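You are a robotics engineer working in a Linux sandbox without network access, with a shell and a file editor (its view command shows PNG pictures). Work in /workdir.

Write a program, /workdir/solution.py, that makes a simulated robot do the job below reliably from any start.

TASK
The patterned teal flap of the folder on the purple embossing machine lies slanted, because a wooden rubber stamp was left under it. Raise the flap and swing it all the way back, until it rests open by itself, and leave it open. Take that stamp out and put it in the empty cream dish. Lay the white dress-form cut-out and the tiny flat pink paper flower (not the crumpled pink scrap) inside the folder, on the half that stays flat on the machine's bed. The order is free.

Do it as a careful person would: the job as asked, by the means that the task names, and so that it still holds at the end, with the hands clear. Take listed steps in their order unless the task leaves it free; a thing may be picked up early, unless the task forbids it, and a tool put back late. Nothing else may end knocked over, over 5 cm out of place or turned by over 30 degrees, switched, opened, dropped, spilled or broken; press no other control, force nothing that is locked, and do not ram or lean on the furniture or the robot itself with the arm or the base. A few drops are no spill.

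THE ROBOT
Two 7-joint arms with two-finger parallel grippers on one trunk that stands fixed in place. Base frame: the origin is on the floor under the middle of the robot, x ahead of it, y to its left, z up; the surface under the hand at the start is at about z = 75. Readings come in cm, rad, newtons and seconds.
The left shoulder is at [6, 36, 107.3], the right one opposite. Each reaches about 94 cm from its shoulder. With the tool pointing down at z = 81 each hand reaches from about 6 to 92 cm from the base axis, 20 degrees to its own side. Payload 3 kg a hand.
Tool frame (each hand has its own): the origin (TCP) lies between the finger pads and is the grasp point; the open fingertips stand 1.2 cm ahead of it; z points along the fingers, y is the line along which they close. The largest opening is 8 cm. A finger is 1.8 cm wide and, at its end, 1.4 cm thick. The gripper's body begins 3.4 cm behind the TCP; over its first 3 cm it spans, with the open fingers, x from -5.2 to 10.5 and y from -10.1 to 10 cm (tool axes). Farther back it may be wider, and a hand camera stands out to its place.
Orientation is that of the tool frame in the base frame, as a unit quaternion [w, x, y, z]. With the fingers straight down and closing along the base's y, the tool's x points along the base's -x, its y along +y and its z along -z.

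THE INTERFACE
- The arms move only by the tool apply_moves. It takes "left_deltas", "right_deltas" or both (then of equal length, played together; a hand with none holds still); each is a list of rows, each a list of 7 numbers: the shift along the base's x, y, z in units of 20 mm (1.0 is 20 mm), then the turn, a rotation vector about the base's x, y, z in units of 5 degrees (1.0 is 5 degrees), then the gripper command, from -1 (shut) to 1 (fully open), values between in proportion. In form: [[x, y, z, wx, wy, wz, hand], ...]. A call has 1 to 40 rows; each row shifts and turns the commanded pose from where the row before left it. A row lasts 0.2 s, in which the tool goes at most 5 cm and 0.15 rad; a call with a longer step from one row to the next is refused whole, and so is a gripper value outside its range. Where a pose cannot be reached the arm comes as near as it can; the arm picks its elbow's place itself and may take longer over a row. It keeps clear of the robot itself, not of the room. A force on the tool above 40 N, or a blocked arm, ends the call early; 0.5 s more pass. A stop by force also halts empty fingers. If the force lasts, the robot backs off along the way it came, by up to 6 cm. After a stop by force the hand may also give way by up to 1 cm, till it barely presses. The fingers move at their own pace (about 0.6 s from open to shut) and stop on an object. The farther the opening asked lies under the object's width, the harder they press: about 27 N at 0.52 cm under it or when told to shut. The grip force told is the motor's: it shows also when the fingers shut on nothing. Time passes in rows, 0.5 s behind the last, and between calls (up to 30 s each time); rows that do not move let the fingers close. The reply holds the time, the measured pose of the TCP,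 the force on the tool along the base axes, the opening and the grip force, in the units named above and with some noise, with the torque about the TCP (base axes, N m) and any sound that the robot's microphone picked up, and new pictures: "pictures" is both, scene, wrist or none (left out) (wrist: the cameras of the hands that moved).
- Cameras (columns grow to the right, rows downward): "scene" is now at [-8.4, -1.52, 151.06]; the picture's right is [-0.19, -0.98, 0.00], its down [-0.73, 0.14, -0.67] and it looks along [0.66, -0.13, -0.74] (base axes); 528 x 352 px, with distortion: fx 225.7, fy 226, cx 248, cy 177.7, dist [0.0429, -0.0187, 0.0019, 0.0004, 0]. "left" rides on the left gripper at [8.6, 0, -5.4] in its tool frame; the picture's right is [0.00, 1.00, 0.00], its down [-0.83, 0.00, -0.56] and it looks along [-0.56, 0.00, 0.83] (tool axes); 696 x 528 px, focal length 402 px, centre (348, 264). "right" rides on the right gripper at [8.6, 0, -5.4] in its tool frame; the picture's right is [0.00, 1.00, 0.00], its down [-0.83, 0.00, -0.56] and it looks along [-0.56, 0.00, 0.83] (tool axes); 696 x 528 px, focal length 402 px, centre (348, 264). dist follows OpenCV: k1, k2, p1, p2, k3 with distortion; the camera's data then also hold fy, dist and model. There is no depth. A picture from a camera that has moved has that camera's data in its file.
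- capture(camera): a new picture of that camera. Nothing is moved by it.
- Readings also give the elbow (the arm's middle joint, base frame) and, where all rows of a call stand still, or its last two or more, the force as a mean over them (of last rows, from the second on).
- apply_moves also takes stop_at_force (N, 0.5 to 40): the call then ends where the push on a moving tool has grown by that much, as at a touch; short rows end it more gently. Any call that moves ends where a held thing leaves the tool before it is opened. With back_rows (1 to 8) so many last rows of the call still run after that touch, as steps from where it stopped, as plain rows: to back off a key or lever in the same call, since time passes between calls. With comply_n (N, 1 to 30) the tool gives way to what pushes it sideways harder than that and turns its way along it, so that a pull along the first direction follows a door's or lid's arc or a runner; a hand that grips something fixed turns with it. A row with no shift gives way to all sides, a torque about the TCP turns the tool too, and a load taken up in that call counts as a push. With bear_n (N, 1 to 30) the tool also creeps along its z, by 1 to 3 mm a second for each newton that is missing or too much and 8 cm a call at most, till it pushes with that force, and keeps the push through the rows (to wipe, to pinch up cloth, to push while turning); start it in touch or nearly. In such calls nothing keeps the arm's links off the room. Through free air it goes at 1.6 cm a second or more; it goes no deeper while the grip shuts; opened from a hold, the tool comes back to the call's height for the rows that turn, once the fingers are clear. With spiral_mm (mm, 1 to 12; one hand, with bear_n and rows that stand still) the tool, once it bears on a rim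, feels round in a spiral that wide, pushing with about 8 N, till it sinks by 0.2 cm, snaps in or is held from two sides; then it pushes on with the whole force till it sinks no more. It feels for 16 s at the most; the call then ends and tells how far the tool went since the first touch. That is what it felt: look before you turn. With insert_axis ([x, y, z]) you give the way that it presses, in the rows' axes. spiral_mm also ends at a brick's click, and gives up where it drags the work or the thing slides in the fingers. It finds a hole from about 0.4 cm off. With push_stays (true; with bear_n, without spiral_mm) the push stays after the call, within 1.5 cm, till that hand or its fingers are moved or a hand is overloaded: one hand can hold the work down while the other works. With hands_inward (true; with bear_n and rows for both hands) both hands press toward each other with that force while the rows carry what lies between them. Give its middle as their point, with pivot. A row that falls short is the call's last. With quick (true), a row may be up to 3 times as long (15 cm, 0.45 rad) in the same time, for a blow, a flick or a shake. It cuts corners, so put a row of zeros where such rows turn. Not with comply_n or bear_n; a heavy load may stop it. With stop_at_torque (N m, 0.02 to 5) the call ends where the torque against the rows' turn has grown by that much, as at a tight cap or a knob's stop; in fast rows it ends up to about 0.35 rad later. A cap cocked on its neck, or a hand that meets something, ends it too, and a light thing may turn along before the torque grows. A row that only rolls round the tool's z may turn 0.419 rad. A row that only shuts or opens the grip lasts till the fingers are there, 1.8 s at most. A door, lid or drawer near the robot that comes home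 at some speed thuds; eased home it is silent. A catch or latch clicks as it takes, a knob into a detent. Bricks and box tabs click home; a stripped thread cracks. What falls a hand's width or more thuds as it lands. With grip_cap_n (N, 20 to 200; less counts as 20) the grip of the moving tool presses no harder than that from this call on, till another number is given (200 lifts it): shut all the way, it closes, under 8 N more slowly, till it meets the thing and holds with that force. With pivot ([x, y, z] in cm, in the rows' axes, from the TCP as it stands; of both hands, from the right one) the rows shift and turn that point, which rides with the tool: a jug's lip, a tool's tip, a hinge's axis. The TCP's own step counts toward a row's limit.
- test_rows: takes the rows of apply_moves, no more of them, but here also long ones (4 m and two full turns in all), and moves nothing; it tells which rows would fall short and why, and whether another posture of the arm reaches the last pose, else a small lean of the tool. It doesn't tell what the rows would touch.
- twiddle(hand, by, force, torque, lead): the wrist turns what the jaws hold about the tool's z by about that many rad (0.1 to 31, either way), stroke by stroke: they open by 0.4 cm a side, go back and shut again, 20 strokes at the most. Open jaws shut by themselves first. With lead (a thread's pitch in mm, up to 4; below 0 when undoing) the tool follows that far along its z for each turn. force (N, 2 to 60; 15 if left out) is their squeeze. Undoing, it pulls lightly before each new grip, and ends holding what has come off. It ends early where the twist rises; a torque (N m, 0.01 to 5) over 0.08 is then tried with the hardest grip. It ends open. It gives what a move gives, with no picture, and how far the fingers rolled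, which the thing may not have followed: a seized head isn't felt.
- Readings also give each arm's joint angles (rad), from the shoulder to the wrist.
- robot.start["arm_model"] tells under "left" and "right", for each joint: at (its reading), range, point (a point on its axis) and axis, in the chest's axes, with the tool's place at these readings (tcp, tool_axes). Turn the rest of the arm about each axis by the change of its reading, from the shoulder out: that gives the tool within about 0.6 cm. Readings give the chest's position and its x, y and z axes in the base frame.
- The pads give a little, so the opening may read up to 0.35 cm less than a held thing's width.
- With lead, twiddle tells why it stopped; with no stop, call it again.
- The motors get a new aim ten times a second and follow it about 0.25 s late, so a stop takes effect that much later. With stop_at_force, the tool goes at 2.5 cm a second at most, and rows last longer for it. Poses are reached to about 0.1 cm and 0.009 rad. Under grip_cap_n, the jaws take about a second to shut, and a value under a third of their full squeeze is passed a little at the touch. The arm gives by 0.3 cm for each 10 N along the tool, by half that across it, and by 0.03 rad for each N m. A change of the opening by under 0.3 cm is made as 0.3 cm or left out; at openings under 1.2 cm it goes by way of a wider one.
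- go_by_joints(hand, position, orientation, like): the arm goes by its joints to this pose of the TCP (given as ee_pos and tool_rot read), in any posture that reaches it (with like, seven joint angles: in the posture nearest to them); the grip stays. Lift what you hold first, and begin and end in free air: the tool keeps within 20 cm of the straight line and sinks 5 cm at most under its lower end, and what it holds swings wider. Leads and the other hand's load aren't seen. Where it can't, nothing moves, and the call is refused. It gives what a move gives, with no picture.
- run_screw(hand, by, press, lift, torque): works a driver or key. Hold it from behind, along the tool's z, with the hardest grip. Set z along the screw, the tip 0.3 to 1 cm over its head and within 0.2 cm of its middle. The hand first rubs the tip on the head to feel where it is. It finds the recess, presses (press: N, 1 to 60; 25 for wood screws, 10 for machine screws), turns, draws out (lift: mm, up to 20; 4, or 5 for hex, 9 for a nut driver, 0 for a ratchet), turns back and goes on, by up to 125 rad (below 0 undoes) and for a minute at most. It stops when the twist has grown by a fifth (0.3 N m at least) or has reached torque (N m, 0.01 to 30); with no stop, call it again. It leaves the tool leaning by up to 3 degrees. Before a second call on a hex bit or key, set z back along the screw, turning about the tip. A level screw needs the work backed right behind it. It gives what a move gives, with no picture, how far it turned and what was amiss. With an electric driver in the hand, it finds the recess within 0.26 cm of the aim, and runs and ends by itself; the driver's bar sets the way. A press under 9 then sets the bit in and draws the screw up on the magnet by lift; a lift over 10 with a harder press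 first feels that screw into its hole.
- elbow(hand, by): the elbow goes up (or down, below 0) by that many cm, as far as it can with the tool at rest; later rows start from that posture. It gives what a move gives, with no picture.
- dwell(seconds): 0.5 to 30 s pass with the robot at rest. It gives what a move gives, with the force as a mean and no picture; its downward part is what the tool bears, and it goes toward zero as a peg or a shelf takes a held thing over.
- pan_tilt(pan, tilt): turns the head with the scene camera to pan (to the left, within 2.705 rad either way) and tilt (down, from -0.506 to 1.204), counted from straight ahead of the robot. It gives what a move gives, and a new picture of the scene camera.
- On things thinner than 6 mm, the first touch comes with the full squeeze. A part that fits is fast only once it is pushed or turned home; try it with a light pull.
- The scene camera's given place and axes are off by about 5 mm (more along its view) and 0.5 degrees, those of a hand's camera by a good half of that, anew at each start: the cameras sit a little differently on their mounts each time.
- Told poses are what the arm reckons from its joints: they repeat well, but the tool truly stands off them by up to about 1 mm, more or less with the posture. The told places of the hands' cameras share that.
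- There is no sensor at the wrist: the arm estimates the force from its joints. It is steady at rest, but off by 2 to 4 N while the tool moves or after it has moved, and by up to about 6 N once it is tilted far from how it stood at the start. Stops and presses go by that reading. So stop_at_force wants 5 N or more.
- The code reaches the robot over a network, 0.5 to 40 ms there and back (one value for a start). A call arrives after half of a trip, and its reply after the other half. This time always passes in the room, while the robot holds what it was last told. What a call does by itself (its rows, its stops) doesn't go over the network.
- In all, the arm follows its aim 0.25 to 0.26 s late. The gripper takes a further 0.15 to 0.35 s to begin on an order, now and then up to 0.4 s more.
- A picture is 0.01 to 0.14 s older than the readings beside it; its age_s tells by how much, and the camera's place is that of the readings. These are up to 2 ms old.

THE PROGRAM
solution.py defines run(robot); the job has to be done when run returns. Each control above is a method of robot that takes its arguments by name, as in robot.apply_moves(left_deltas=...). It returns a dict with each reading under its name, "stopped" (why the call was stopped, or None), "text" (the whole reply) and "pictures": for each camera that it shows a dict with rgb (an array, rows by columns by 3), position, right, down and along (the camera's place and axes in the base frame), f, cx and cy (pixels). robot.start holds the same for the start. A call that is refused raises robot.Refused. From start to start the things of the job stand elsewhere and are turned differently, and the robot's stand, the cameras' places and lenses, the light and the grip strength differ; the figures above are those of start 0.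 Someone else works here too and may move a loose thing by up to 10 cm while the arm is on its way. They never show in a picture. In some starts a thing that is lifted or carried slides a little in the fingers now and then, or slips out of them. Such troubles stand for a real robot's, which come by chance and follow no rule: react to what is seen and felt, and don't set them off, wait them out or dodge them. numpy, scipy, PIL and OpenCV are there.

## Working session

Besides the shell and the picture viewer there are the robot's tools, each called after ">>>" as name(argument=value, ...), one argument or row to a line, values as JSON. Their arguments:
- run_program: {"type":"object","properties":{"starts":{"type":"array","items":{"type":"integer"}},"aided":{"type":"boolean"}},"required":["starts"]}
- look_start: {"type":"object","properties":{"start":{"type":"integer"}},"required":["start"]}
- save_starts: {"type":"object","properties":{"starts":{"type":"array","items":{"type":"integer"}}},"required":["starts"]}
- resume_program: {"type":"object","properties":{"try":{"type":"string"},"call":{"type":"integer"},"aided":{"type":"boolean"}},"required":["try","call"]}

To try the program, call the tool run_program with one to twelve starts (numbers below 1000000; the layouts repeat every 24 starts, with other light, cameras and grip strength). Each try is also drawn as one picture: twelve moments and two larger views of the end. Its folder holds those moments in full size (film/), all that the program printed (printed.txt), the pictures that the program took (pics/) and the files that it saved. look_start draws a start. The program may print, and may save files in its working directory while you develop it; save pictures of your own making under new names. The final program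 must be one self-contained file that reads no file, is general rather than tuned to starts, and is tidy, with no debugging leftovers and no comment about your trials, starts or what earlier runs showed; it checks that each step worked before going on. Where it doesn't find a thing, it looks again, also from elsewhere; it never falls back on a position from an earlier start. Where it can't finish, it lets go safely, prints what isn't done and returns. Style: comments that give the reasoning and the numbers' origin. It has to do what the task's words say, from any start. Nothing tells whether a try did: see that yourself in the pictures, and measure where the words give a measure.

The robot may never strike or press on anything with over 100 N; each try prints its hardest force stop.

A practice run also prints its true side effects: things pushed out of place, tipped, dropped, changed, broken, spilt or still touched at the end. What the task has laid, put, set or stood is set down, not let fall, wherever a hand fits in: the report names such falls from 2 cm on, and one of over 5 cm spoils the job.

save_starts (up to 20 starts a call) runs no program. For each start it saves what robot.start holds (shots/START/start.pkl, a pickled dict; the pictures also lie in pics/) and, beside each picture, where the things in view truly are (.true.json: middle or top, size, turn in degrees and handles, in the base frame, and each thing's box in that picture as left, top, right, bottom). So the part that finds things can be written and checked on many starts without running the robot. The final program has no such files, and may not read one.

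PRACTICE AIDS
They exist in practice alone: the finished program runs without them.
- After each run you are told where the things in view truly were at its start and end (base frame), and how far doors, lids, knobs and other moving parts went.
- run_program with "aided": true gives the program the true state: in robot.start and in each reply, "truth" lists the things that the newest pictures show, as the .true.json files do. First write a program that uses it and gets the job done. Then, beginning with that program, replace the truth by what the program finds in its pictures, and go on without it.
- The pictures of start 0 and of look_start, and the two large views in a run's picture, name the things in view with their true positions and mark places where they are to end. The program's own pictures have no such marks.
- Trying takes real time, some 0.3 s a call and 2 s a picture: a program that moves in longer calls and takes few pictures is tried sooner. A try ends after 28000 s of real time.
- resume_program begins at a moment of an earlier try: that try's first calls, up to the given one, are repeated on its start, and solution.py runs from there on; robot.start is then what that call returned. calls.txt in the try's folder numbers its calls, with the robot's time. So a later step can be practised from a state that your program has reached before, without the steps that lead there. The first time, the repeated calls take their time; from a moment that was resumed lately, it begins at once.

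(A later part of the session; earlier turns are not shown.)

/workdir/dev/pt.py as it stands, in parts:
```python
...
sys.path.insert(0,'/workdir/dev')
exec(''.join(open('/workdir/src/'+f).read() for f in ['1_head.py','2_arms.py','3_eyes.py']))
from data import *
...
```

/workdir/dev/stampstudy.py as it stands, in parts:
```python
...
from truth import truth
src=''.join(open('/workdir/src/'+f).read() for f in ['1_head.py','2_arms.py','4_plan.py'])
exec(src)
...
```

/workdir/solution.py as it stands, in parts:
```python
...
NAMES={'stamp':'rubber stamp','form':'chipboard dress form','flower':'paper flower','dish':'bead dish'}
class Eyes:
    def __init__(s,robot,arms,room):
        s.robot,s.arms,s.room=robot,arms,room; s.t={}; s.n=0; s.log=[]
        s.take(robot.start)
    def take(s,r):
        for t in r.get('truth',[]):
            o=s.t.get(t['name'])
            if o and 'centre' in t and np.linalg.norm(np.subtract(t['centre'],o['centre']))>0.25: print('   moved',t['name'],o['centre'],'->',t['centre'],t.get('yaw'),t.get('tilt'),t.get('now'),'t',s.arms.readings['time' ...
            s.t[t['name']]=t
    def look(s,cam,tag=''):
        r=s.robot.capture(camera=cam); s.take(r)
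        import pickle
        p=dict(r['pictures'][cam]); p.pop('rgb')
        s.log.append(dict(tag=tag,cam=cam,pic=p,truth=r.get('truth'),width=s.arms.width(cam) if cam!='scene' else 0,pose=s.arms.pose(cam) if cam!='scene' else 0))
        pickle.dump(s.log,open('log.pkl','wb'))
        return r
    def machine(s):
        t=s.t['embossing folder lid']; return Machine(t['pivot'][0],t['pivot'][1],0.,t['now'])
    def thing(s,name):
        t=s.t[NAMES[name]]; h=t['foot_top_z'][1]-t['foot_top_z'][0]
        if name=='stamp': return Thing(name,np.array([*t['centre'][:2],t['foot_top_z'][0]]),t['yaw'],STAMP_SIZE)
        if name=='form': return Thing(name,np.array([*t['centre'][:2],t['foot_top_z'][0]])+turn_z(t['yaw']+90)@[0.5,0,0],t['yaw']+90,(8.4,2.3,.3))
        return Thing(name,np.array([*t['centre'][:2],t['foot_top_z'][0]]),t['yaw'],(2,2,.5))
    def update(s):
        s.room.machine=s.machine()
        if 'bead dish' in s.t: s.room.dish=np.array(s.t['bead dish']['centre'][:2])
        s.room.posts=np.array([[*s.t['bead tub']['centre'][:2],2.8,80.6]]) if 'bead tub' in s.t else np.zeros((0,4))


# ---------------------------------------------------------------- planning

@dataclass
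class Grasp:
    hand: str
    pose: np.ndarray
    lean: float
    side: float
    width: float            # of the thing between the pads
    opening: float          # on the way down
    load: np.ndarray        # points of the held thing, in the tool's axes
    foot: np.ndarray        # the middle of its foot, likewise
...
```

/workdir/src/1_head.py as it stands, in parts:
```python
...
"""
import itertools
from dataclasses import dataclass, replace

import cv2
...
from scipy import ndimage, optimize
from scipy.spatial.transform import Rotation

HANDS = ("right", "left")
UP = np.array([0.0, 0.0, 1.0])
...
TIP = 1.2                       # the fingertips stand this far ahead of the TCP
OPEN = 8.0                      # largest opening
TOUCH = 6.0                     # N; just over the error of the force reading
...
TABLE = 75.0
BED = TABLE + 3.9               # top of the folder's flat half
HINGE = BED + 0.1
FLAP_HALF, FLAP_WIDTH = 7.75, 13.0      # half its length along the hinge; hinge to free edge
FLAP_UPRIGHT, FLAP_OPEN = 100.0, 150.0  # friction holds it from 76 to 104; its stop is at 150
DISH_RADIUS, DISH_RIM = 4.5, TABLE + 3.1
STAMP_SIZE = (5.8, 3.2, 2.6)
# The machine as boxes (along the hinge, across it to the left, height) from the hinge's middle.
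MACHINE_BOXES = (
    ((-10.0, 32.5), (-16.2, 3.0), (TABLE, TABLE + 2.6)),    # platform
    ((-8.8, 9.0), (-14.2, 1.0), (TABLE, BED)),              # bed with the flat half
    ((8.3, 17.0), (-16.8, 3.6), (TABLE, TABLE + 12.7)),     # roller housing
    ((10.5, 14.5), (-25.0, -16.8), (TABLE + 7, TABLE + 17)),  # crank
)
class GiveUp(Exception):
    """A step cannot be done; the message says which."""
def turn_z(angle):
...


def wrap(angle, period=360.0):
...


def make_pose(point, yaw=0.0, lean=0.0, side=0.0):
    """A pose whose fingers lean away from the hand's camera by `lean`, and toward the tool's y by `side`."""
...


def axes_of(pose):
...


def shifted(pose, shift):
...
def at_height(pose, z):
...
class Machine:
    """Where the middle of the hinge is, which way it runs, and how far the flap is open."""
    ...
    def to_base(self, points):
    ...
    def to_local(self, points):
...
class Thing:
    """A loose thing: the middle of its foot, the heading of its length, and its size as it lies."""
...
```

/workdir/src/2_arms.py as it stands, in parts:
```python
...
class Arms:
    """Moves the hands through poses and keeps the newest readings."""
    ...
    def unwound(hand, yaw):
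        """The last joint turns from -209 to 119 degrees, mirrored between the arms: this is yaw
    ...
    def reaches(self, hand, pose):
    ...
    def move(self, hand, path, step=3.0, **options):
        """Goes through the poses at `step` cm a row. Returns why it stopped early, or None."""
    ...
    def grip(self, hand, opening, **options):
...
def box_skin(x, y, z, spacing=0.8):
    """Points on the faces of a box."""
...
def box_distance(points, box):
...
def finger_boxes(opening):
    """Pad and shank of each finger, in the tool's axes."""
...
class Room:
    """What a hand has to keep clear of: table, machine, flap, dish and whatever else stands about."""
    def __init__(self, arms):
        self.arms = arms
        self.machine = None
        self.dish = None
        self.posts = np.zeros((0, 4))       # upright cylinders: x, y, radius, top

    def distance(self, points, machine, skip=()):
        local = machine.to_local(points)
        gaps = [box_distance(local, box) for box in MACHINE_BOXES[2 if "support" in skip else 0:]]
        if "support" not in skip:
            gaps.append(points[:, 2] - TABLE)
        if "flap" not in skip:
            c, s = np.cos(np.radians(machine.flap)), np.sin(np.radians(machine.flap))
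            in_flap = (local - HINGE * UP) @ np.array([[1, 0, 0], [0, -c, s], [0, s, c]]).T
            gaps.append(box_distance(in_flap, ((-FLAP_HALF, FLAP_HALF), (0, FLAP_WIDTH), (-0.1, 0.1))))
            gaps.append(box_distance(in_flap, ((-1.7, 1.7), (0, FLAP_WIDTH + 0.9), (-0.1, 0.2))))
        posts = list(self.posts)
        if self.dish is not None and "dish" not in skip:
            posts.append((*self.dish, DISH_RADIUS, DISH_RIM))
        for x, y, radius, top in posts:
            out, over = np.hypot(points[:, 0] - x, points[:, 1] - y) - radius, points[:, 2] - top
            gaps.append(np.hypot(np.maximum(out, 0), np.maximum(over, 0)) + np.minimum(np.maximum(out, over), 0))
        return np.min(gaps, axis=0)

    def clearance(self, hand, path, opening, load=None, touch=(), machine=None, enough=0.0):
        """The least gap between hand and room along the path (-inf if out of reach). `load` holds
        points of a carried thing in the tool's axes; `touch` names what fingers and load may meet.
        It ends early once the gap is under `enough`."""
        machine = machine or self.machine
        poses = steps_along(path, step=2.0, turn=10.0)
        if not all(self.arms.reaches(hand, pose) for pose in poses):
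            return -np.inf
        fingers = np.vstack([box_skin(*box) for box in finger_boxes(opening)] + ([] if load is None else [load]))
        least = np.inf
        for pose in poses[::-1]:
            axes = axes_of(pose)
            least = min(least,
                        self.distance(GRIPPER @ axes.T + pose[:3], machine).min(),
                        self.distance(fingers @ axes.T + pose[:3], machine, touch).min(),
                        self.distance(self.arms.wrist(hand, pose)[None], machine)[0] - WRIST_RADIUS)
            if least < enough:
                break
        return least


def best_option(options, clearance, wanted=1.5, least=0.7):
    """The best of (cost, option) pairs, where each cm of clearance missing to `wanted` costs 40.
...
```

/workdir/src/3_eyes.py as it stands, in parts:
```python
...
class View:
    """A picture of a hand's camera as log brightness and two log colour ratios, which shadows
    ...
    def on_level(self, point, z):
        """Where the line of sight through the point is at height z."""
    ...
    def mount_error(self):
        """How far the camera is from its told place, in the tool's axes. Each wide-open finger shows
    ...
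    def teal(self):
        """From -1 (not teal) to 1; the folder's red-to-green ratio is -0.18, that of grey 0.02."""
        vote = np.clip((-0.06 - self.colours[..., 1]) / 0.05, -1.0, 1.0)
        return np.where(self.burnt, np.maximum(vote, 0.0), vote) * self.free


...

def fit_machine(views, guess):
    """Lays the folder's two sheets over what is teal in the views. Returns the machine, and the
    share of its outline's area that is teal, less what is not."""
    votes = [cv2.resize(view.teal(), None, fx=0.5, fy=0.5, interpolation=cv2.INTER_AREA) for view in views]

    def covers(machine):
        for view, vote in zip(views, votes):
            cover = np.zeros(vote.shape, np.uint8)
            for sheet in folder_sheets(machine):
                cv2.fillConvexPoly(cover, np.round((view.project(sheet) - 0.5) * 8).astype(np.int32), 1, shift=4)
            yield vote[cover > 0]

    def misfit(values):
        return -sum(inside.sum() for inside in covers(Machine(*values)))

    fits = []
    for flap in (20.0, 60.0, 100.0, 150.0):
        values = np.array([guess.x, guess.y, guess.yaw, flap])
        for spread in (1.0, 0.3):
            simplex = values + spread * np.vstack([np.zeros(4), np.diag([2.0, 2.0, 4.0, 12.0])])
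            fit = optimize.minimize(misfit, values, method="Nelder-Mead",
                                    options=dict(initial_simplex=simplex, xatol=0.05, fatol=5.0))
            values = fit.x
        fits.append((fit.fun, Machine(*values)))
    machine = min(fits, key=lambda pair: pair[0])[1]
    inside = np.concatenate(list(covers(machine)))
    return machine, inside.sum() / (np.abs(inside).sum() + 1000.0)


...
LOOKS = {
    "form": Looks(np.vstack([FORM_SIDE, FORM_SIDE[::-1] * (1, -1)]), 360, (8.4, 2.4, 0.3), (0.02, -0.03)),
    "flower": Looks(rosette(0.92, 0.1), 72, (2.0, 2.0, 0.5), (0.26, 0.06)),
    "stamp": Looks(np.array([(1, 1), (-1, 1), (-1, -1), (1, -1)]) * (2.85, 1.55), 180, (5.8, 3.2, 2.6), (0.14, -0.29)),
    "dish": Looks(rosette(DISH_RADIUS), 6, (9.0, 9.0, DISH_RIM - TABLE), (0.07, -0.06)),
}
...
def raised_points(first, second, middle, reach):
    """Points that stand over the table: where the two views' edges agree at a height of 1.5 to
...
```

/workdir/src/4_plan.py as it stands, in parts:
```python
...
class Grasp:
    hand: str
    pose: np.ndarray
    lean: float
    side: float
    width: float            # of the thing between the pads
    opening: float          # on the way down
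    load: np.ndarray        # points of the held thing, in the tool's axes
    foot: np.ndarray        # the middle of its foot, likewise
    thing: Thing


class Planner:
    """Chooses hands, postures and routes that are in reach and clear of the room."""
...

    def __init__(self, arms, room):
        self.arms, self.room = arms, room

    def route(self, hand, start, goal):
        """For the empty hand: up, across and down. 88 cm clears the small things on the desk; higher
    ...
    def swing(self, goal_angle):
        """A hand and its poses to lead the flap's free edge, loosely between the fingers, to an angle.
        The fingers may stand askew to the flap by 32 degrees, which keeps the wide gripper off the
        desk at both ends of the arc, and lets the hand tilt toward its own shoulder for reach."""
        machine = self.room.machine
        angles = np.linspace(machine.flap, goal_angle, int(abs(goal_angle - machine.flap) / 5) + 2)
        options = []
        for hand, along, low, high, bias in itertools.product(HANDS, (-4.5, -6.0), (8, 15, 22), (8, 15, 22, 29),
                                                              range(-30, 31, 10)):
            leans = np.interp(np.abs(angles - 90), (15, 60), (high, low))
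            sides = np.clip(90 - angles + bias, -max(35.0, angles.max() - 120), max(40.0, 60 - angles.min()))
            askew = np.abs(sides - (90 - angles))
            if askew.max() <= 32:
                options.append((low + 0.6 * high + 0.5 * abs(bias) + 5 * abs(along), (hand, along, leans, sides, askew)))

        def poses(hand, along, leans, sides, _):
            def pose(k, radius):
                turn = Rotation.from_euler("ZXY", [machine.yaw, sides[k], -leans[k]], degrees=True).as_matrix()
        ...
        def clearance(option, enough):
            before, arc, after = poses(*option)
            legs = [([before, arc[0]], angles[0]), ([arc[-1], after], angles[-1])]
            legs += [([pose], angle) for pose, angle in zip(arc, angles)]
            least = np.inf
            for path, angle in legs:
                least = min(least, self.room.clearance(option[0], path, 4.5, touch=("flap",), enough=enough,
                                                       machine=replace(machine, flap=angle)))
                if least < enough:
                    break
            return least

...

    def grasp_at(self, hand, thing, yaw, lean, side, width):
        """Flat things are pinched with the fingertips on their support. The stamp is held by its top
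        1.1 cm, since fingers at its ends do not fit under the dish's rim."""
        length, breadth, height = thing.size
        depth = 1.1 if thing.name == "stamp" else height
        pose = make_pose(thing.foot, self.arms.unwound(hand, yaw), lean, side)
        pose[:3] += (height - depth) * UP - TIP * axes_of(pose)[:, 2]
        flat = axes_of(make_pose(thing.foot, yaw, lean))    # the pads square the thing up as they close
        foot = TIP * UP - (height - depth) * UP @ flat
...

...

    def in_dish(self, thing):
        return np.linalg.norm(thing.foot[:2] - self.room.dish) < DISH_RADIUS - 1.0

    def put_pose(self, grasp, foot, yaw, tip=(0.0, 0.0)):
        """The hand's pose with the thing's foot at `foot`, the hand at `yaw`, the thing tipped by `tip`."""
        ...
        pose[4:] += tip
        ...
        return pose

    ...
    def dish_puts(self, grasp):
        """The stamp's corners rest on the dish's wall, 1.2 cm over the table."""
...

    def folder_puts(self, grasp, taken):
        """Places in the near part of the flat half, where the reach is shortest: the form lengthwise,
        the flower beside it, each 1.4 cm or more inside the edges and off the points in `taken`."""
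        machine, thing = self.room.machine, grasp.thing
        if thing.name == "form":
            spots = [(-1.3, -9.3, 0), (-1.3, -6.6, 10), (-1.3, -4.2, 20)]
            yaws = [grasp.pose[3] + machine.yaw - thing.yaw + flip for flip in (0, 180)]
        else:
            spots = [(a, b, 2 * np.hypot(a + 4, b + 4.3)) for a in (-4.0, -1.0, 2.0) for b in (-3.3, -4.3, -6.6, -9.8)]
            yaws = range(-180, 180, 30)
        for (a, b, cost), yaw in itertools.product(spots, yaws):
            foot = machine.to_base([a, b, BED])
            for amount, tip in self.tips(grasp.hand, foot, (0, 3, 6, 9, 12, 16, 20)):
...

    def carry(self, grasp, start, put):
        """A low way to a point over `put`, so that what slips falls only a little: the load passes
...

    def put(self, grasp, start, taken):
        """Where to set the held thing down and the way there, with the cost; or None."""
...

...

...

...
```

View /workdir/dev/a.png

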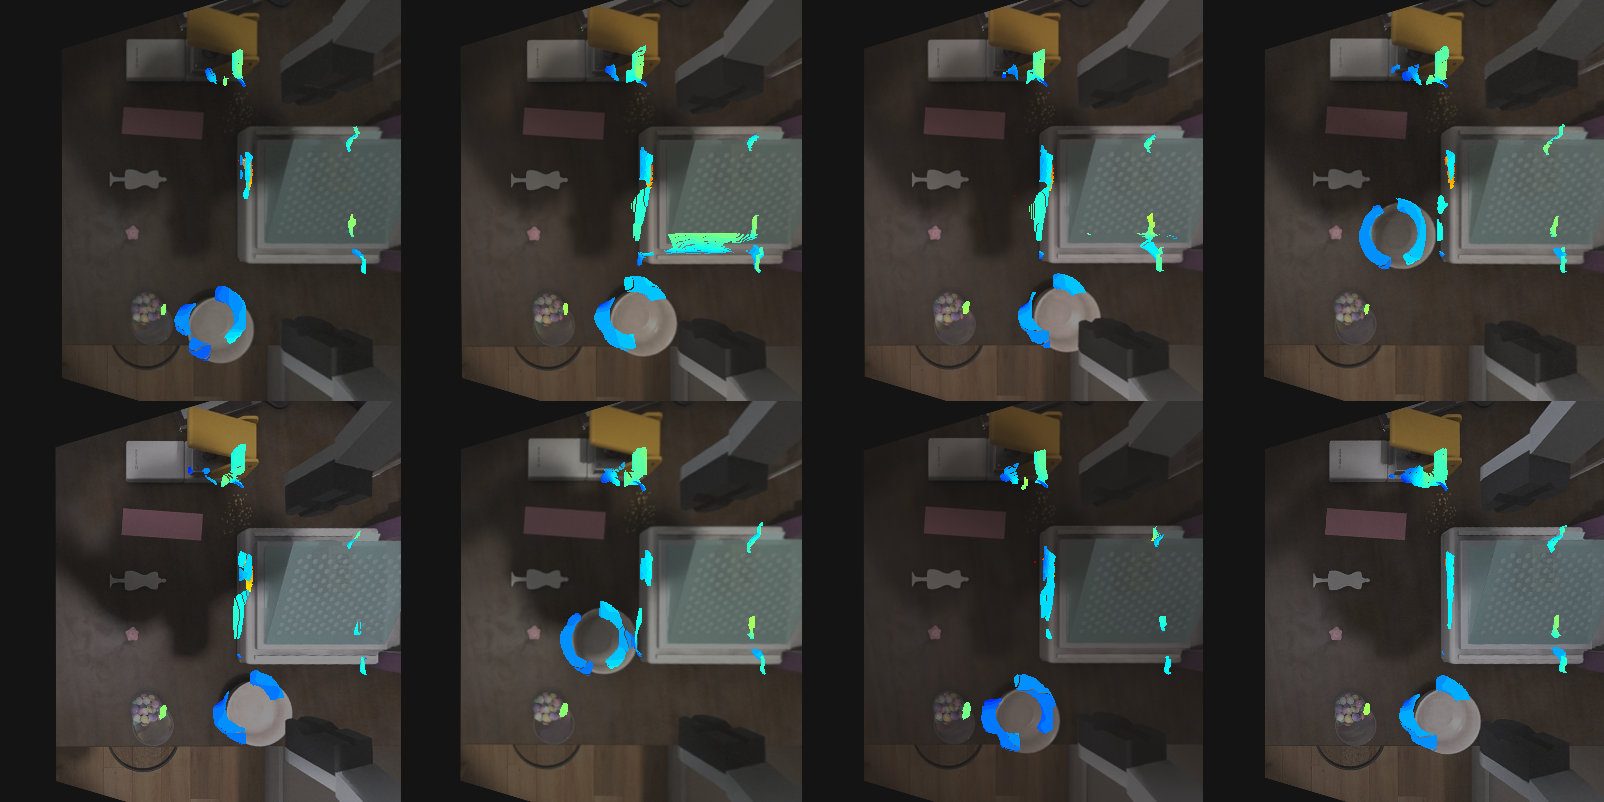

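```bash
cd /workdir/src; python3 - <<'E'
import re
def sub(s,a,b):
    assert s.count(a)==1,(s.count(a),a)
    return s.replace(a,b)
# ---- head
s=open('1_head.py').read()
s=sub(s,"from scipy.spatial.transform import Rotation","from scipy.spatial import cKDTree\nfrom scipy.spatial.transform import Rotation")
s=sub(s,"""BED = TABLE + 3.9               # top of the folder's flat half
""","""PLATFORM = TABLE + 2.6          # the machine's white base
BED = TABLE + 3.9               # top of the folder's flat half
""")
s=sub(s,"STAMP_SIZE = (5.8, 3.2, 2.6)\n","")
s=sub(s,"(TABLE, TABLE + 2.6)),    # platform","(TABLE, PLATFORM)),       # platform")
s=sub(s,"FLAP_UPRIGHT, FLAP_OPEN = 100.0, 150.0","FLAP_UPRIGHT, FLAP_OPEN = 101.0, 150.0")
open('1_head.py','w').write(s)
# ---- arms
s=open('2_arms.py').read()
s=sub(s,"""        self.posts = np.zeros((0, 4))       # upright cylinders: x, y, radius, top
""","""        self.clutter = cKDTree(np.zeros((0, 3)))

    def set_clutter(self, points, loose):
        \"\"\"Keeps the raised points that belong to nothing known, as columns down to the table.\"\"\"
        unknown = self.distance(points, self.machine, skip=("table", "clutter")) > 1.5
        for thing in loose:
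            unknown &= np.linalg.norm(points[:, :2] - thing.foot[:2], axis=1) > thing.size[0] / 2 + 1.5
        tops = np.unique(np.round(points[unknown] * 2) / 2, axis=0)
        columns = np.vstack([tops - drop * UP for drop in range(10)])
        self.clutter = cKDTree(columns[columns[:, 2] >= TABLE])
""")
i=s.index('        gaps = [box_distance(local, box)'); j=s.index('        if "flap" not in skip')
s=s[:i]+'''        gaps = [box_distance(local, box) for box in MACHINE_BOXES[2 if "bed" in skip else 0:]]
        if "table" not in skip:
            gaps.append(points[:, 2] - TABLE)
'''+s[j:]
i=s.index('        posts = list(self.posts)'); j=s.index('        return np.min(gaps, axis=0)')
s=s[:i]+'''        if self.dish is not None and "dish" not in skip:
            out, over = np.linalg.norm(points[:, :2] - self.dish, axis=1) - DISH_RADIUS, points[:, 2] - DISH_RIM
            gaps.append(np.hypot(np.maximum(out, 0), np.maximum(over, 0)) + np.minimum(np.maximum(out, over), 0))
        if "clutter" not in skip:       # 1 cm more, for its plain or clear parts that show no edges
            gaps.append(self.clutter.query(points, distance_upper_bound=4.0)[0] - 1.0)
'''+s[j:]
s=sub(s,'''    def clearance(self, hand, path, opening''','''    def in_dish(self, thing):
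        return self.dish is not None and np.linalg.norm(thing.foot[:2] - self.dish) < DISH_RADIUS - 2.5

    def clearance(self, hand, path, opening''')
open('2_arms.py','w').write(s)
# ---- plan
s=open('4_plan.py').read()
s=sub(s,'''        angles = np.linspace(machine.flap, goal_angle, int(abs(goal_angle - machine.flap) / 5) + 2)
        options = []
        for hand, along, low, high, bias in itertools.product(HANDS, (-4.5, -6.0), (8, 15, 22), (8, 15, 22, 29),
                                                              range(-30, 31, 10)):
''','''        # Under a low flap there is room for a finger only if the hand comes in a little over its plane.
        first = max(machine.flap, min(machine.flap + 5.0, 20.0))
        angles = np.linspace(first, goal_angle, int(abs(goal_angle - first) / 5) + 2)
        options = []
        for hand, along, low, high, bias in itertools.product(HANDS, (-4.5, -6.0), (8, 15, 22), (8, 15, 22, 29),
                                                              range(-30, 31, 10)):
''')
s=sub(s,'''self.room.clearance(option[0], path, 4.5, touch''','''self.room.clearance(option[0], path, self.FLAP_GAP, touch''')
s=sub(s,'''picture

    def __init__(self, arms, room):''','''picture
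    FLAP_GAP = 4.5          # the opening that takes in the flap's edge, allowing for 6 degrees of error

    def __init__(self, arms, room):''')
i=s.index('    def grasp_at'); j=s.index('    def put_pose')
s=s[:i]+'''    def grasp_at(self, hand, thing, turn, askew, lean, side):
        """The hand is turned by `turn` + `askew` from the thing; closing, the pads square it up. Flat
        things are pinched with the fingertips on their support. The stamp is held by its top 1.1 cm,
        since fingers at its ends do not fit under the dish's rim."""
        length, breadth, height = thing.size
        depth = 1.1 if thing.name == "stamp" else height
        width = length if thing.name == "stamp" and turn % 180 else breadth
        yaw = self.arms.unwound(hand, thing.yaw + turn + askew)
        pose = make_pose(thing.foot, yaw, lean, side)
        pose[:3] += (height - depth) * UP - TIP * axes_of(pose)[:, 2]
        square = axes_of(make_pose(thing.foot, yaw, lean))
        foot = TIP * UP - (height - depth) * UP @ square
        body = box_skin((-length / 2, length / 2), (-breadth / 2, breadth / 2), (0.0, height))
        opening = min(OPEN, width + 2.4 + abs(askew) / 30)
        return Grasp(hand, pose, lean, turn, width, opening, foot + body @ turn_z(thing.yaw + askew).T @ square, foot, thing)

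    def grasps(self, thing):
        """All ways to take the thing, with their costs. The hand leans about the line along which it
        closes, so that the pads stay flat on the thing's sides. For the stamp it may also stand a
        little askew or tilt sideways, to keep the gripper off the flap and the roller housing."""
        if thing.name == "stamp":
            ways = [(90, 0, 3)] + [(0, askew, abs(askew)) for askew in (0, -15, 15, -30, 30)]
            leans, lean_cost, sides = range(-30, 31, 5), 0.5, (0, -4, 4, -8, 8, -15, 15)
        else:
            ways = [(turn, 0, 0) for turn in ((0,) if thing.name == "form" else range(0, 180, 15))]
            leans, lean_cost, sides = (0, -6, 6, -12, 12, -18, 18, -24, 24), 5.0, (0,)
        for hand, (turn, askew, cost), flip, lean, side in itertools.product(HANDS, ways, (0, 180), leans, sides):
            grasp = self.grasp_at(hand, thing, turn + flip, askew, lean, side)
            if self.arms.reaches(hand, grasp.pose):
                yield cost + lean_cost * abs(lean) + side ** 2 / 8 + 0.04 * abs(grasp.pose[3]), grasp

    def grasp_clearance(self, grasp, enough):
        """The fingertips may meet the thing's support, but not a step of the machine beside it."""
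        pads = np.vstack([box_skin(*box) for box in finger_boxes(grasp.opening)[::2]])
        local = self.room.machine.to_local(pads @ axes_of(grasp.pose).T + grasp.pose[:3])
        if min(box_distance(local, box).min() for box in MACHINE_BOXES[:2]) < -0.45:
            return -np.inf
        at_dish = np.linalg.norm(grasp.thing.foot[:2] - self.room.dish) < DISH_RADIUS + 1.0
        return self.room.clearance(grasp.hand, [shifted(grasp.pose, self.HOVER * UP), grasp.pose], grasp.opening,
                                   touch=("table", "bed", "dish")[:2 + int(at_dish)], enough=enough)

'''+s[j:]
s=sub(s,"    side: float\n    width","    turn: float             # of the hand from the held thing\n    width")
i=s.index('    def folder_puts'); j=s.index('        for (a, b, cost), yaw in')
s=s[:i]+'''    def folder_puts(self, grasp, taken):
        """Places in the near part of the flat half, where the reach is shortest: the form lengthwise,
        the flower beside it, each 1.4 cm or more inside the edges and off the points in `taken`.
        The stamp comes here only to be gripped anew: crosswise, far from the flap and the housing."""
        machine, name = self.room.machine, grasp.thing.name
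        if name == "flower":
            spots = [(a, b, 2 * np.hypot(a + 4, b + 4.3)) for a in (-4.0, -1.0, 2.0) for b in (-3.3, -4.3, -6.6, -9.8)]
            yaws = range(-180, 180, 30)
        else:
            spots = [(-1.3, -9.3, 0), (-1.3, -6.6, 10), (-1.3, -4.2, 20)] if name == "form" else [(-3.0, -9.6, 0)]
            yaws = [machine.yaw + grasp.turn + turn for turn in ((0, 180) if name == "form" else (90, -90))]
'''+s[j:]
i=s.index('    def put(self')
s=s[:i]+'''    def put(self, grasp, start, goal, taken):
        """The cost, the pose and the way to set the held thing down in the "dish" or "folder"; or None."""
        options = self.dish_puts(grasp) if goal == "dish" else self.folder_puts(grasp, taken)
        options = [(cost, (cost, pose)) for cost, pose in options if self.arms.reaches(grasp.hand, pose)]

        def clearance(option, enough):
            return self.room.clearance(grasp.hand, [shifted(option[1], 5 * UP), option[1]], grasp.width + 1.0,
                                       touch=("table", "bed", "dish"), enough=enough)

        for _ in range(4):
            option = best_option(options, clearance)
            if option is None:
                break
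            path = self.carry(grasp, start, option[1])
            if path:
                return (*option, path)
            options = [other for other in options if other[1] is not option]
        return None

    def fetch(self, thing, goal, taken):
        """The cheapest clear grasp from which the thing can also be set down; or None."""
        best, best_cost = None, np.inf
        tried = Counter()
        for cost, grasp in sorted(self.grasps(thing), key=lambda pair: pair[0]):
            if cost >= best_cost:
                break
            kind = grasp.hand, grasp.turn, grasp.lean      # these decide how it can be set down
            if tried[kind] >= 2:
                continue
            gap = self.grasp_clearance(grasp, 0.5)
            cost += 40 * max(0.0, 1.2 - gap)
            if gap >= 0.5 and cost < best_cost:
                tried[kind] += 1
                put = self.put(grasp, grasp.pose, goal, taken)
                if put and cost + put[0] < best_cost:
                    best, best_cost = grasp, cost + put[0]
        return best


'''
open('4_plan.py','w').write(s)
s=open('1_head.py').read()
s=sub(s,"import itertools\n","import itertools\nfrom collections import Counter\n")
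open('1_head.py','w').write(s)
# ---- eyes
s=open('3_eyes.py').read()
s=sub(s,'''        """From -1 (not teal) to 1; the folder's red-to-green ratio is -0.18, that of grey 0.02."""
        vote = np.clip((-0.06 - self.colours[..., 1]) / 0.05, -1.0, 1.0)
        return np.where(self.burnt, np.maximum(vote, 0.0), vote) * self.free
''','''        """From -1 (not teal) to 1; the folder's red-to-green ratio is -0.18, that of grey 0.02. Glare
        tells nothing, and nor does the purple housing, whose blue shows through the flap."""
        vote = np.clip((-0.06 - self.colours[..., 1]) / 0.05, -1.0, 1.0)
        return np.where(self.burnt | (self.colours[..., 2] > 0.08), np.maximum(vote, 0.0), vote) * self.free
''')
i=s.index('def fit_machine'); j=s.index('    votes = [')
s=s[:i]+'''def fit_machine(views, guess, fixed):
    """Lays the folder's two sheets over what is teal in the views; if `fixed`, only the flap may
    move. Returns the machine, and the share of the sheets that is teal less the share that is not."""
'''+s[j:]
i=s.index('    fits = []\n    for flap'); j=s.index('    inside = np.concatenate')
s=s[:i]+'''    def refined(values, spread):
        simplex = values + spread * np.vstack([np.zeros(4), np.diag([2.0, 2.0, 4.0, 12.0])])
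        return optimize.minimize(misfit, values, method="Nelder-Mead",
                                 options=dict(initial_simplex=simplex, xatol=0.05, fatol=5.0)).x

    place = guess.x, guess.y, guess.yaw
    if fixed:
        fits = [(*place, flap) for flap in np.arange(0.0, 160.0)]
    else:
        fits = [refined(refined(np.array([*place, flap]), 1.0), 0.3) for flap in (20.0, 60.0, 100.0, 150.0)]
    machine = Machine(*min(fits, key=misfit))
'''+s[j:]
s+='''

class Eyes:
    """Takes pictures with the hands and finds things in them."""

    SURE = 0.3      # chance fits stay under this

    def __init__(self, robot, arms, room):
        self.robot, self.arms, self.room = robot, arms, room
        self.mount_errors = {hand: [] for hand in HANDS}
        self.first_views = [self.view(hand, robot.start["pictures"][hand]) for hand in HANDS]

    def view(self, hand, picture, load=None):
        view = View(picture, self.arms.pose(hand), self.arms.width(hand), load)
        if self.arms.width(hand) > OPEN - 0.1:
            self.mount_errors[hand].append(view.mount_error())
        if self.mount_errors[hand]:
            view.position += axes_of(view.pose) @ np.median(self.mount_errors[hand], axis=0)
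        return view

    def look(self, hand, load=None):
        return self.view(hand, self.robot.capture(camera=hand)["pictures"][hand], load)

    @staticmethod
    def rough_machine(views):
        """A first guess from the largest teal patch, if it has at least a fifth of the folder's area."""
        best, best_area = None, 40.0
        for view in views:
            _, _, stats, middles = cv2.connectedComponentsWithStats((view.teal() > 0.5).astype(np.uint8))
            for count, pixel in zip(stats[1:, cv2.CC_STAT_AREA], middles[1:]):
                ray = view.ray(pixel)
                if ray[2] < -0.4:
                    point = view.on_level(view.position + ray, BED + 2.0)
                    area = count * ((point - view.position) @ view.axes[2] / view.focal) ** 2
                    if area > best_area:
                        best, best_area = Machine(point[0], point[1] + FLAP_WIDTH / 2, 0.0, 20.0), area
        return best

    def supports(self, name):
        """What the thing may lie on: its height, the middle and reach of the search, and where it is."""
        machine, dish = self.room.machine, self.room.dish

        def within(k):
            return lambda points: box_distance(machine.to_local(points)[..., :2], MACHINE_BOXES[k][:2]) < 0

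        def in_dish(points):
            return np.linalg.norm(points[..., :2] - dish, axis=-1) < DISH_RADIUS

        on_platform, on_bed = within(0), within(1)
        desk, bed = machine.to_base([-14.0, -6.0, 0.0])[:2], machine.to_base([0.0, -6.5, 0.0])[:2]
        if name == "dish":
            return [(TABLE, desk, 32.0, lambda points: ~on_platform(points))]
        return [(TABLE, desk, 32.0, lambda points: ~on_platform(points) & ~in_dish(points)),
                (TABLE + (1.2 if name == "stamp" else 0.7), dish, 9.0, in_dish),
                (PLATFORM, bed, 15.0, lambda points: on_platform(points) & ~on_bed(points)),
                (BED, bed, 15.0, on_bed)]

    def find(self, name, views):
        """The thing where it fits best, on any support and in any of the views; or None."""
        size = LOOKS[name].size
        best, best_fit = None, self.SURE
        for view, (level, middle, reach, allowed) in itertools.product(views, self.supports(name)):
            for fit, top, yaw in sightings(view, name, np.array([*middle, level + size[2]]), reach, allowed):
                if fit > best_fit:
                    best, best_fit = Thing(name, top - size[2] * UP, yaw, size), fit
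        return best


'''
open('3_eyes.py','w').write(s)
E
cat > 5_job.py <<'E'
# ---------------------------------------------------------------- the job

class Job:
    """Looks, does the first thing that is still to do, and looks again, till nothing is left. So each
    step is checked, and whatever slipped, was moved or fell back is simply done once more."""

    TRIES = 6       # for each step
    # Where the hand takes its pictures (place from the hinge's middle, lean). The first two show
    # the desk from places 15 cm apart, for heights; the third shows all of the folder.
    SURVEY = (((-23.0, -12.0, 101.0), -14.0), ((-19.0, 2.0, 101.0), -12.0), ((-12.0, -5.0, 99.0), -5.0))
    # For a thing that they miss: close over the bed, which may glare from afar, and round about.
    SEARCH = (((-7.0, -8.0, 96.0), -18.0), ((-10.0, 9.0, 100.0), -14.0), ((-28.0, 6.0, 96.0), -14.0),
              ((-28.0, -18.0, 96.0), -14.0), ((-10.0, -20.0, 100.0), -14.0), ((-20.0, -6.0, 92.0), -5.0))

    def __init__(self, robot):
        self.arms = Arms(robot)
        self.room = Room(self.arms)
        self.eyes = Eyes(robot, self.arms, self.room)
        self.plan = Planner(self.arms, self.room)
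        self.views = []
        self.things = {}
        self.tries = Counter()
        self.left = ["open the flap", "put the stamp in the dish", "lay the dress form", "lay the flower"]

    def run(self):
        self.find_machine()
        while self.next_step():
            self.survey()

    def next_step(self):
        """Judges the newest views and acts. Returns False when all is done."""
        flap = self.room.machine.flap
        if flap < 70.0:         # it hides the stamp, and would fall back from here
            return self.swing(FLAP_UPRIGHT)
        stamp = self.need("stamp")
        self.tick("open the flap", flap > FLAP_OPEN - 10.0)
        if not self.tick("put the stamp in the dish", self.room.in_dish(stamp)):
            return self.move_stamp(stamp)
        if "open the flap" in self.left:
            return self.swing(FLAP_OPEN)
        form = self.need("form")
        if not self.tick("lay the dress form", self.in_folder(form)):
            flower = self.things["flower"]
            return self.fetch(form, "folder", footprint(flower) if flower and self.in_folder(flower) else ())
        flower = self.need("flower")
        apart = cKDTree(footprint(form)).query(flower.foot)[0] > 0.7
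        if not self.tick("lay the flower", self.in_folder(flower) and apart):
            return self.fetch(flower, "folder", footprint(form))
        return False

    def tick(self, task, done):
        self.left = [other for other in self.left if other != task] + ([] if done else [task])
        return done

    def attempt(self, step):
        self.tries[step] += 1
        if self.tries[step] > self.TRIES:
            raise GiveUp(f"{self.TRIES} tries with the {step} failed")

    def in_folder(self, thing):
        """Whether all of its outline lies on the flat half, give or take the 2 mm that seeing errs by."""
        along, across, height = self.room.machine.to_local(footprint(thing)).T
        return (height.min() > BED - 0.1 and np.abs(along).max() < FLAP_HALF + 0.2
                and -FLAP_WIDTH - 0.2 < across.min() and across.max() < -0.4)

    # ------------------------------------------------------------ getting about

    @staticmethod
    def parking(hand):
        """High and drawn back to the hand's own side, clear of the other arm's work."""
        side = 1 if hand == "left" else -1
        return make_pose((46.0, 30.0 * side, 104.0), -42.0 * side, 12.0)

    def go(self, hand, goal):
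        start = self.arms.pose(hand)
        if np.abs(start - goal).max() < 0.5:
            return True
        path = [goal] if self.room.machine is None else self.plan.route(hand, start, goal)
        return bool(path) and not self.arms.move(hand, path) and np.linalg.norm((self.arms.pose(hand) - goal)[:3]) < 1.0

    def travel(self, hand, goal):
        """Takes the empty, open hand to a pose, with the other one out of its way. Tells whether it got there."""
        other = HANDS[1 - HANDS.index(hand)]
        self.go(other, self.parking(other))
        if self.arms.opening[hand] < OPEN:
            self.arms.grip(hand, OPEN)
        return self.go(hand, goal)

    def let_go(self):
        """Sets down what a hand still holds, straight below it, and takes both hands away."""
        for hand in HANDS:
            if self.arms.opening[hand] == 0.0:
                self.set_down(hand, at_height(self.arms.pose(hand), TABLE), self.arms.width(hand))
            self.go(hand, self.parking(hand))

    # ------------------------------------------------------------ looking

    def view_from(self, place, lean):
        machine = self.room.machine
        pose = make_pose(machine.to_base(place), machine.yaw, lean)
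        middle = machine.to_base([0.0, -FLAP_WIDTH / 2, 0.0])
        near, far = HANDS if middle[1] < 0 else HANDS[::-1]
        hand = near if self.arms.reaches(near, pose) or not self.arms.reaches(far, pose) else far
        self.travel(hand, pose)
        return self.eyes.look(hand)     # a picture from short of the pose is good too

    def find_machine(self):
        """The teal folder is looked for in the first pictures, then along the desk from their height."""
        guess = self.eyes.rough_machine(self.eyes.first_views)
        for x, y in itertools.product((55.0, 40.0, 68.0), (-5.0, 25.0, -35.0)):
            if guess is None:
                hand = "left" if y > 0 else "right"
                self.travel(hand, make_pose((x, y, 108.0), 0.0, -8.0))
                guess = self.eyes.rough_machine([self.eyes.look(hand)])
        if guess is None:
            raise GiveUp("the teal folder is not to be seen")
        self.room.machine = guess
        for _ in range(3):
            views = [self.view_from(*station) for station in self.SURVEY]
            self.room.machine, share = fit_machine(views, self.eyes.rough_machine(views) or guess, fixed=False)
            if share > 0.6 and np.hypot(self.room.machine.x - guess.x, self.room.machine.y - guess.y) < 6.0:
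                return self.survey(views)
            guess = self.room.machine
        raise GiveUp("the teal patch does not have the folder's shape")

    def survey(self, views=None):
        """Measures the flap, and finds the dish, the loose things and whatever else stands about."""
        room = self.room
        self.views = views or [self.view_from(*station) for station in self.SURVEY]
        room.machine, _ = fit_machine(self.views, room.machine, fixed=True)
        room.dish = self.search("dish").foot[:2]
        self.things = {name: self.eyes.find(name, self.views) for name in ("stamp", "form", "flower")}
        desk = room.machine.to_base([-14.0, -6.0, TABLE])
        raised = [raised_points(*pair, desk, 32.0) for pair in (self.views[:2], self.views[:0:-1])]
        room.set_clutter(np.vstack(raised), [thing for thing in self.things.values() if thing])

    def search(self, name):
        thing = self.eyes.find(name, self.views)
        for station in self.SEARCH:
            thing = thing or self.eyes.find(name, [self.view_from(*station)])
        if thing is None:
            raise GiveUp(f"the {name} is not to be seen")
        return thing

    def need(self, name):
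        return self.things[name] or self.search(name)

    # ------------------------------------------------------------ the flap

    def swing(self, angle):
        """Takes the flap's free edge between the fingers, without pinching it, and leads it round."""
        self.attempt("flap")
        plan = self.plan.swing(angle)
        if plan is None:
            raise GiveUp("no hand gets at the flap's edge")
        hand, before, arc, after, askew = plan
        arms = self.arms
        if not self.travel(hand, before):
            return True
        arms.grip(hand, self.plan.FLAP_GAP)
        if arms.move(hand, arc[:1], step=1.0, stop_at_force=10.0):
            arms.move(hand, [before], step=1.0)
            return True
        for first in range(0, len(arc) - 1, 6):
            # The narrowest gap in which the flap lies askew with 0.4 cm of play on either side.
            slant = np.radians(askew[first:first + 7].max())
            arms.grip(hand, max(1.4, 2 * (TIP * np.sin(slant) + 0.4) / np.cos(slant)))
            if arms.move(hand, arc[first + 1:first + 7], step=1.2, stop_at_force=15.0):
                after = shifted(arms.pose(hand), -5.0 * axes_of(arms.pose(hand))[:, 2])
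                break
        arms.grip(hand, 3.5)
        arms.move(hand, [after], step=1.0)
        return True

    # ------------------------------------------------------------ the loose things

    def move_stamp(self, stamp):
        """The upright flap may be in the way at the stamp, the open one at the dish. If neither lets
        one grip do it, the stamp is first set down where it is easier to get at."""
        machine = self.room.machine
        other = FLAP_UPRIGHT if machine.flap > 120.0 else FLAP_OPEN
        for goal, flap in itertools.product(("dish", "folder"), (machine.flap, other)):
            self.room.machine = replace(machine, flap=flap)
            grasp = self.plan.fetch(stamp, goal, ())
            self.room.machine = machine
            if grasp:
                return self.swing(flap) if flap == other else self.fetch(stamp, goal, (), grasp)
        raise GiveUp("no hand gets at the stamp")

    def fetch(self, thing, goal, taken, grasp=None):
        self.attempt(thing.name)
        grasp = grasp or self.plan.fetch(thing, goal, taken)
        if grasp is None:
            raise GiveUp(f"no hand gets at the {thing.name}")
        grasp = self.aim(grasp)
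        if grasp and self.pick(grasp):
            self.deliver(grasp, goal, taken)
        return True

    def aim(self, grasp):
        """Looks at the thing from just over the grasp, and corrects that. None if it is no longer there."""
        old = grasp.thing
        if not self.travel(grasp.hand, shifted(grasp.pose, self.plan.HOVER * UP)):
            return None
        new = self.eyes.find(old.name, [self.eyes.look(grasp.hand)])
        if new is None:
            return None
        turn = 0.0 if old.name == "flower" else wrap(new.yaw - old.yaw, 180.0)
        if np.linalg.norm(new.foot - old.foot) > 0.8 or abs(turn) > 8.0:
            return None
        return replace(grasp, pose=grasp.pose + np.array([*(new.foot - old.foot), turn, 0.0, 0.0]))

    def touch_down(self, hand, pose):
        """Down to the pose or to the first touch, and from a touch 1 mm back: fingers that open or
        close while they press on something jam."""
        if self.arms.move(hand, [pose], step=0.25, stop_at_force=TOUCH):
            self.arms.move(hand, [at_height(pose, self.arms.pose(hand)[2] + 0.1)])

    def pick(self, grasp):
        """Tells whether the fingers have closed on something of the thing's width."""
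        arms, hand, stamp = self.arms, grasp.hand, grasp.thing.name == "stamp"
        arms.grip(hand, grasp.opening)
        if not arms.move(hand, [shifted(grasp.pose, 1.5 * UP)], step=1.0, stop_at_force=10.0):
            self.touch_down(hand, shifted(grasp.pose, (0.0 if stamp else -1.5) * UP))
            arms.grip(hand, 0.0, grip_cap_n=200 if stamp else 20)       # paper gets the lightest grip
            if abs(arms.width(hand) - grasp.width) < 0.8 and not arms.readings["stopped"]:
                return True
            arms.grip(hand, grasp.opening)
        arms.move(hand, [shifted(grasp.pose, self.plan.HOVER * UP)], step=2.0)
        return False

    def deliver(self, grasp, goal, taken):
        """Carries the thing to its place. If the way is barred, it goes back to where it was taken."""
        arms, hand = self.arms, grasp.hand
        width, trail = arms.width(hand), [arms.pose(hand)]
        for _ in range(3):
            put = self.plan.put(grasp, arms.pose(hand), goal, taken)
            if put is None:
                break
            _, pose, path = put
            stopped = arms.move(hand, path[:1], step=1.0)
            trail.append(path[0])
            for via in path[1:]:
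                stopped = stopped or arms.move(hand, [via], step=2.0)
                trail += [] if stopped else [via]
            if arms.width(hand) < 0.6 * width:          # it slipped out; the next survey finds it
                arms.move(hand, [shifted(arms.pose(hand), 4.0 * UP)])
                return arms.grip(hand, OPEN)
            if stopped:
                break
            if goal == "folder":
                return self.set_down(hand, shifted(pose, -0.8 * UP), width)
            dish = self.eyes.find("dish", [self.eyes.look(hand, grasp.load)])
            shift = np.zeros(2) if dish is None else dish.foot[:2] - self.room.dish
            self.room.dish = self.room.dish + shift
            if np.linalg.norm(shift) < 0.6:
                return self.set_down(hand, shifted(pose, (*shift, 0.0)), width)
        arms.move(hand, trail[:0:-1] or trail, step=2.0)
        return self.set_down(hand, shifted(trail[0], -0.3 * UP), width)

    def set_down(self, hand, pose, width):
        """Opens by just 1 cm, so as to shove nothing, and goes straight up."""
        self.touch_down(hand, pose)
        self.arms.grip(hand, width + 1.0)
        here = self.arms.pose(hand)
        self.arms.move(hand, [shifted(here, 2.0 * UP), shifted(here, 5.0 * UP)], step=1.0)


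def footprint(thing):
    """Points that cover the thing where it lies."""
    outline = LOOKS[thing.name].outline
    points = np.vstack([a + (b - a) * np.linspace(0, 1, 4)[:, None] for a, b in zip(outline, np.roll(outline, 1, 0))])
    points = np.vstack([points * (1.0, squeeze) for squeeze in (1.0, 0.6, 0.2)])
    return thing.foot + np.column_stack([points, np.zeros(len(points))]) @ turn_z(thing.yaw).T


def run(robot):
    job = Job(robot)
    try:
        job.run()
        print("Done: the flap lies open, the stamp is in the dish, the form and the flower are in the folder.")
    except (GiveUp, robot.Refused) as reason:
        print(f"Stopped, because {reason}. Not done, or not confirmed: {'; '.join(job.left)}.")
    job.let_go()
E
cat > 9_dev.py <<'E'


# ======== dev logging
import builtins,pickle,time
np.set_printoptions(precision=2,suppress=True,linewidth=200)
_T={}; _LOG=[]; _J=[]
_N={'stamp':'rubber stamp','form':'chipboard dress form','flower':'paper flower','dish':'bead dish'}
def say(*a):
    with open('out.txt','a') as f: builtins.print('%.0f'%(_J[0].readings['time'] if _J else 0),*a,file=f)
_print=print
def print(*a): say(*a); _print(*a)
_view=Eyes.view
def _look(self,hand,load=None):
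    import sys
    _J[:]=[self.arms]
    r=self.robot.capture(camera=hand); p=dict(r['pictures'][hand]); p.pop('rgb')
    for t in r.get('truth') or []:
        o=_T.get(t['name'])
        if o and t['name'] in _N.values() and np.linalg.norm(np.subtract(t['centre'],o['centre']))>0.25: say('   true move',t['name'],o['centre'],'->',t['centre'],t.get('yaw'),t.get('tilt'))
        _T[t['name']]=t
    _LOG.append(dict(tag=sys._getframe(1).f_code.co_name,cam=hand,pic=p,truth=r.get('truth'),width=self.arms.width(hand),pose=self.arms.pose(hand),load=load,machine=self.room.machine and vars(self.room.machine).copy(),dish=self.room.dish))
    pickle.dump(_LOG,open('log.pkl','wb'))
    return self.view(hand,r['pictures'][hand],load)
Eyes.look=_look
_sight=sightings; _FITS=[]
def sightings(*a):
    for f in _sight(*a): _FITS.append(f); yield f
_find=Eyes.find
def _f(self,name,views):
    _FITS.clear(); th=_find(self,name,views); t=_T.get(_N[name]); best=max([f[0] for f in _FITS],default=0)
    rival=max([f[0] for f in _FITS if th is not None and np.linalg.norm(f[1][:2]-th.foot[:2])>4],default=0); err=''
    if th and t:
        c=np.array([*t['centre'][:2],t['foot_top_z'][0]])+(turn_z(t['yaw']+90)@[.5,0,0] if name=='form' else 0); err=th.foot-c
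        if np.linalg.norm(err[:2])>.6: err='%s ERR'%err
    say('  find',name,len(views),'pic',len(_LOG)-1,'fit %.2f rival %.2f'%(best,rival),th and (th.foot,th.yaw),err); return th
Eyes.find=_f
_fm=fit_machine
def fit_machine(views,guess,fixed):
    m,q=_fm(views,guess,fixed); t=_T.get('embossing folder lid')
    say('  machine',np.array([m.x,m.y,m.yaw,m.flap,q]),t and np.array([m.x-t['pivot'][0],m.y-t['pivot'][1],m.flap-t['now']])); return m,q
_mv=Arms.move
def _m(self,hand,path,step=3.0,**o):
    st=_mv(self,hand,path,step,**o); off=self.pose(hand)-path[-1]
    if st and 'as much as was asked' in st: say('  touch',hand,self.pose(hand)[:3],'F',self.readings[hand+'_contact_force'])
    elif st or np.linalg.norm(off[:3])>.4 or np.abs(off[3:]).max()>2: say('  MOVE',hand,st and st[:100],'off',off)
    return st
Arms.move=_m
def _wrapm(cls,name,show):
    f=getattr(cls,name)
    def g(self,*a,**k):
        t=time.process_time(); r=f(self,*a,**k); say(name,show(self,a,r),'cpu %.0f'%(time.process_time()-t)); return r
    setattr(cls,name,g)
_wrapm(Planner,'swing',lambda s,a,r:(a[0],r and (r[0],r[2][0],r[2][-1])))
_wrapm(Planner,'fetch',lambda s,a,r:(a[0].name,a[1],s.room.machine.flap,r and (r.hand,r.pose,r.width)))
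_wrapm(Job,'pick',lambda s,a,r:(r,s.arms.width(a[0].hand),s.arms.readings[a[0].hand+'_grasp_force'],s.arms.readings['stopped']))
_wrapm(Job,'set_down',lambda s,a,r:(a[1],a[2]))
_wrapm(Job,'survey',lambda s,a,r:s.room.clutter.n)
_go=Job.go
def _g(self,hand,goal):
    r=_go(self,hand,goal)
    if not r: say('  GO FAILED',hand,goal,self.arms.pose(hand))
    return r
Job.go=_g
E
cat > ../build.sh <<'E'
cd /workdir/src
cat 1_head.py 2_arms.py 3_eyes.py 4_plan.py 5_job.py > ../solution.py
[ "$1" = dev ] && cat 9_dev.py >> ../solution.py
python3 -m py_compile ../solution.py && wc -l ../solution.py
E
bash ../build.sh dev
```

```text
1160 ../solution.py
```

>>> run_program(
  starts=[28],
  aided=true,
)

```text
start 28: the program ran to its end; ended at 32 s after 8 calls; force stops 0; side effects: none; picture: runs/010_start28/film.png
truly, at the start (base frame, cm): embossing folder lid middle [81.1, 2.8, 81.4], turned to 20.5 degrees (shut 0.0, open 150.0); rubber stamp middle [80.9, -0.5, 80.2], turned -90.0 degrees; dish top [71.0, 19.7, 75.7], turned -161.0 degrees; chipboard dress form middle [56.8, 0.0, 75.2], turned -90.0 degrees; embossing folder top [80.9, 2.5, 78.9], turned -90.0 degrees; paper flower middle [56.0, 8.0, 75.3], turned -90.0 degrees; punch lever middle [66.8, -17.5, 80.6], turned to -0.0 degrees (shut 0.0, open 20.0); circle punch middle [63.5, -19.5, 77.5], turned -90.0 degrees; card kit pack middle [66.2, -32.9, 75.6], turned -110.0 degrees; cream rosette middle [73.6, -32.7, 76.7]; paper pad middle [61.4, -35.4, 75.2], turned -110.0 degrees; blush rosette middle [77.2, -36.0, 78.6]; card strip middle [60.5, -8.5, 75.0], turned -86.0 degrees; powder jar lid middle [77.8, -37.0, 77.6], turned -90.0 degrees; pearl paint cap middle [81.3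, -42.8, 83.2], turned -30.0 degrees; pearl paint cap middle [83.2, -40.8, 83.2], turned 10.0 degrees
truly, at the end (base frame, cm): embossing folder lid middle [81.1, 2.8, 81.4], turned to 20.5 degrees (shut 0.0, open 150.0); rubber stamp middle [80.9, -0.5, 80.2], turned -90.0 degrees; dish top [71.0, 19.7, 75.7], turned -161.0 degrees; chipboard dress form middle [56.8, 0.0, 75.2], turned -90.0 degrees; embossing folder top [80.9, 2.5, 78.9], turned -90.0 degrees; paper flower middle [56.0, 8.0, 75.3], turned -90.0 degrees; card blank middle [40.0, -40.0, 75.0], turned -90.0 degrees; bead tub middle [58.0, 19.0, 77.8], turned -90.0 degrees; paper pad middle [61.4, -35.4, 75.2], turned -110.0 degrees; punch lever middle [66.8, -17.5, 80.6], turned to -0.0 degrees (shut 0.0, open 20.0); card kit pack middle [66.2, -32.9, 75.6], turned -110.0 degrees; punch ram middle [66.5, -17.5, 78.6], slid to -0.0 (shut 0.0, open 1.6); circle punch middle [63.5, -19.5, 77.5], turned -90.0 degrees; bead dish middle [71.0, 19.7, 76.6], turned -161.0 degrees; card strip middle [60.5, -8.5, 75.0], turned -86.0 degrees; cream rosette middle [73.6, -32.7, 76.7]
truly, parts that move: embossing folder lid turns from 0 (shut) to 150 (open) degrees: 20.5 at the start, 20.5 to 20.5 on the way, 20.5 at the end; punch lever turns from 0 (shut) to 20 (open) degrees: -0 at the start, -0 to -0 on the way, -0 at the end; embosser bed slides from 0 (shut) to 228 (open) mm: -0 at the start, -0 to -0 on the way, -0 at the end; punch ram slides from 0 (shut) to 16 (open) mm: -0 at the start, -0 to -0 on the way, -0 at the end; embosser crank turns from 0 (shut) to 360 (open) degrees: -0 at the start, -0 to -0 on the way, -0 at the end
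Stopped, because no hand gets at the flap's edge. Not done, or not confirmed: open the flap; put the stamp in the dish; lay the dress form; lay the flower.
```

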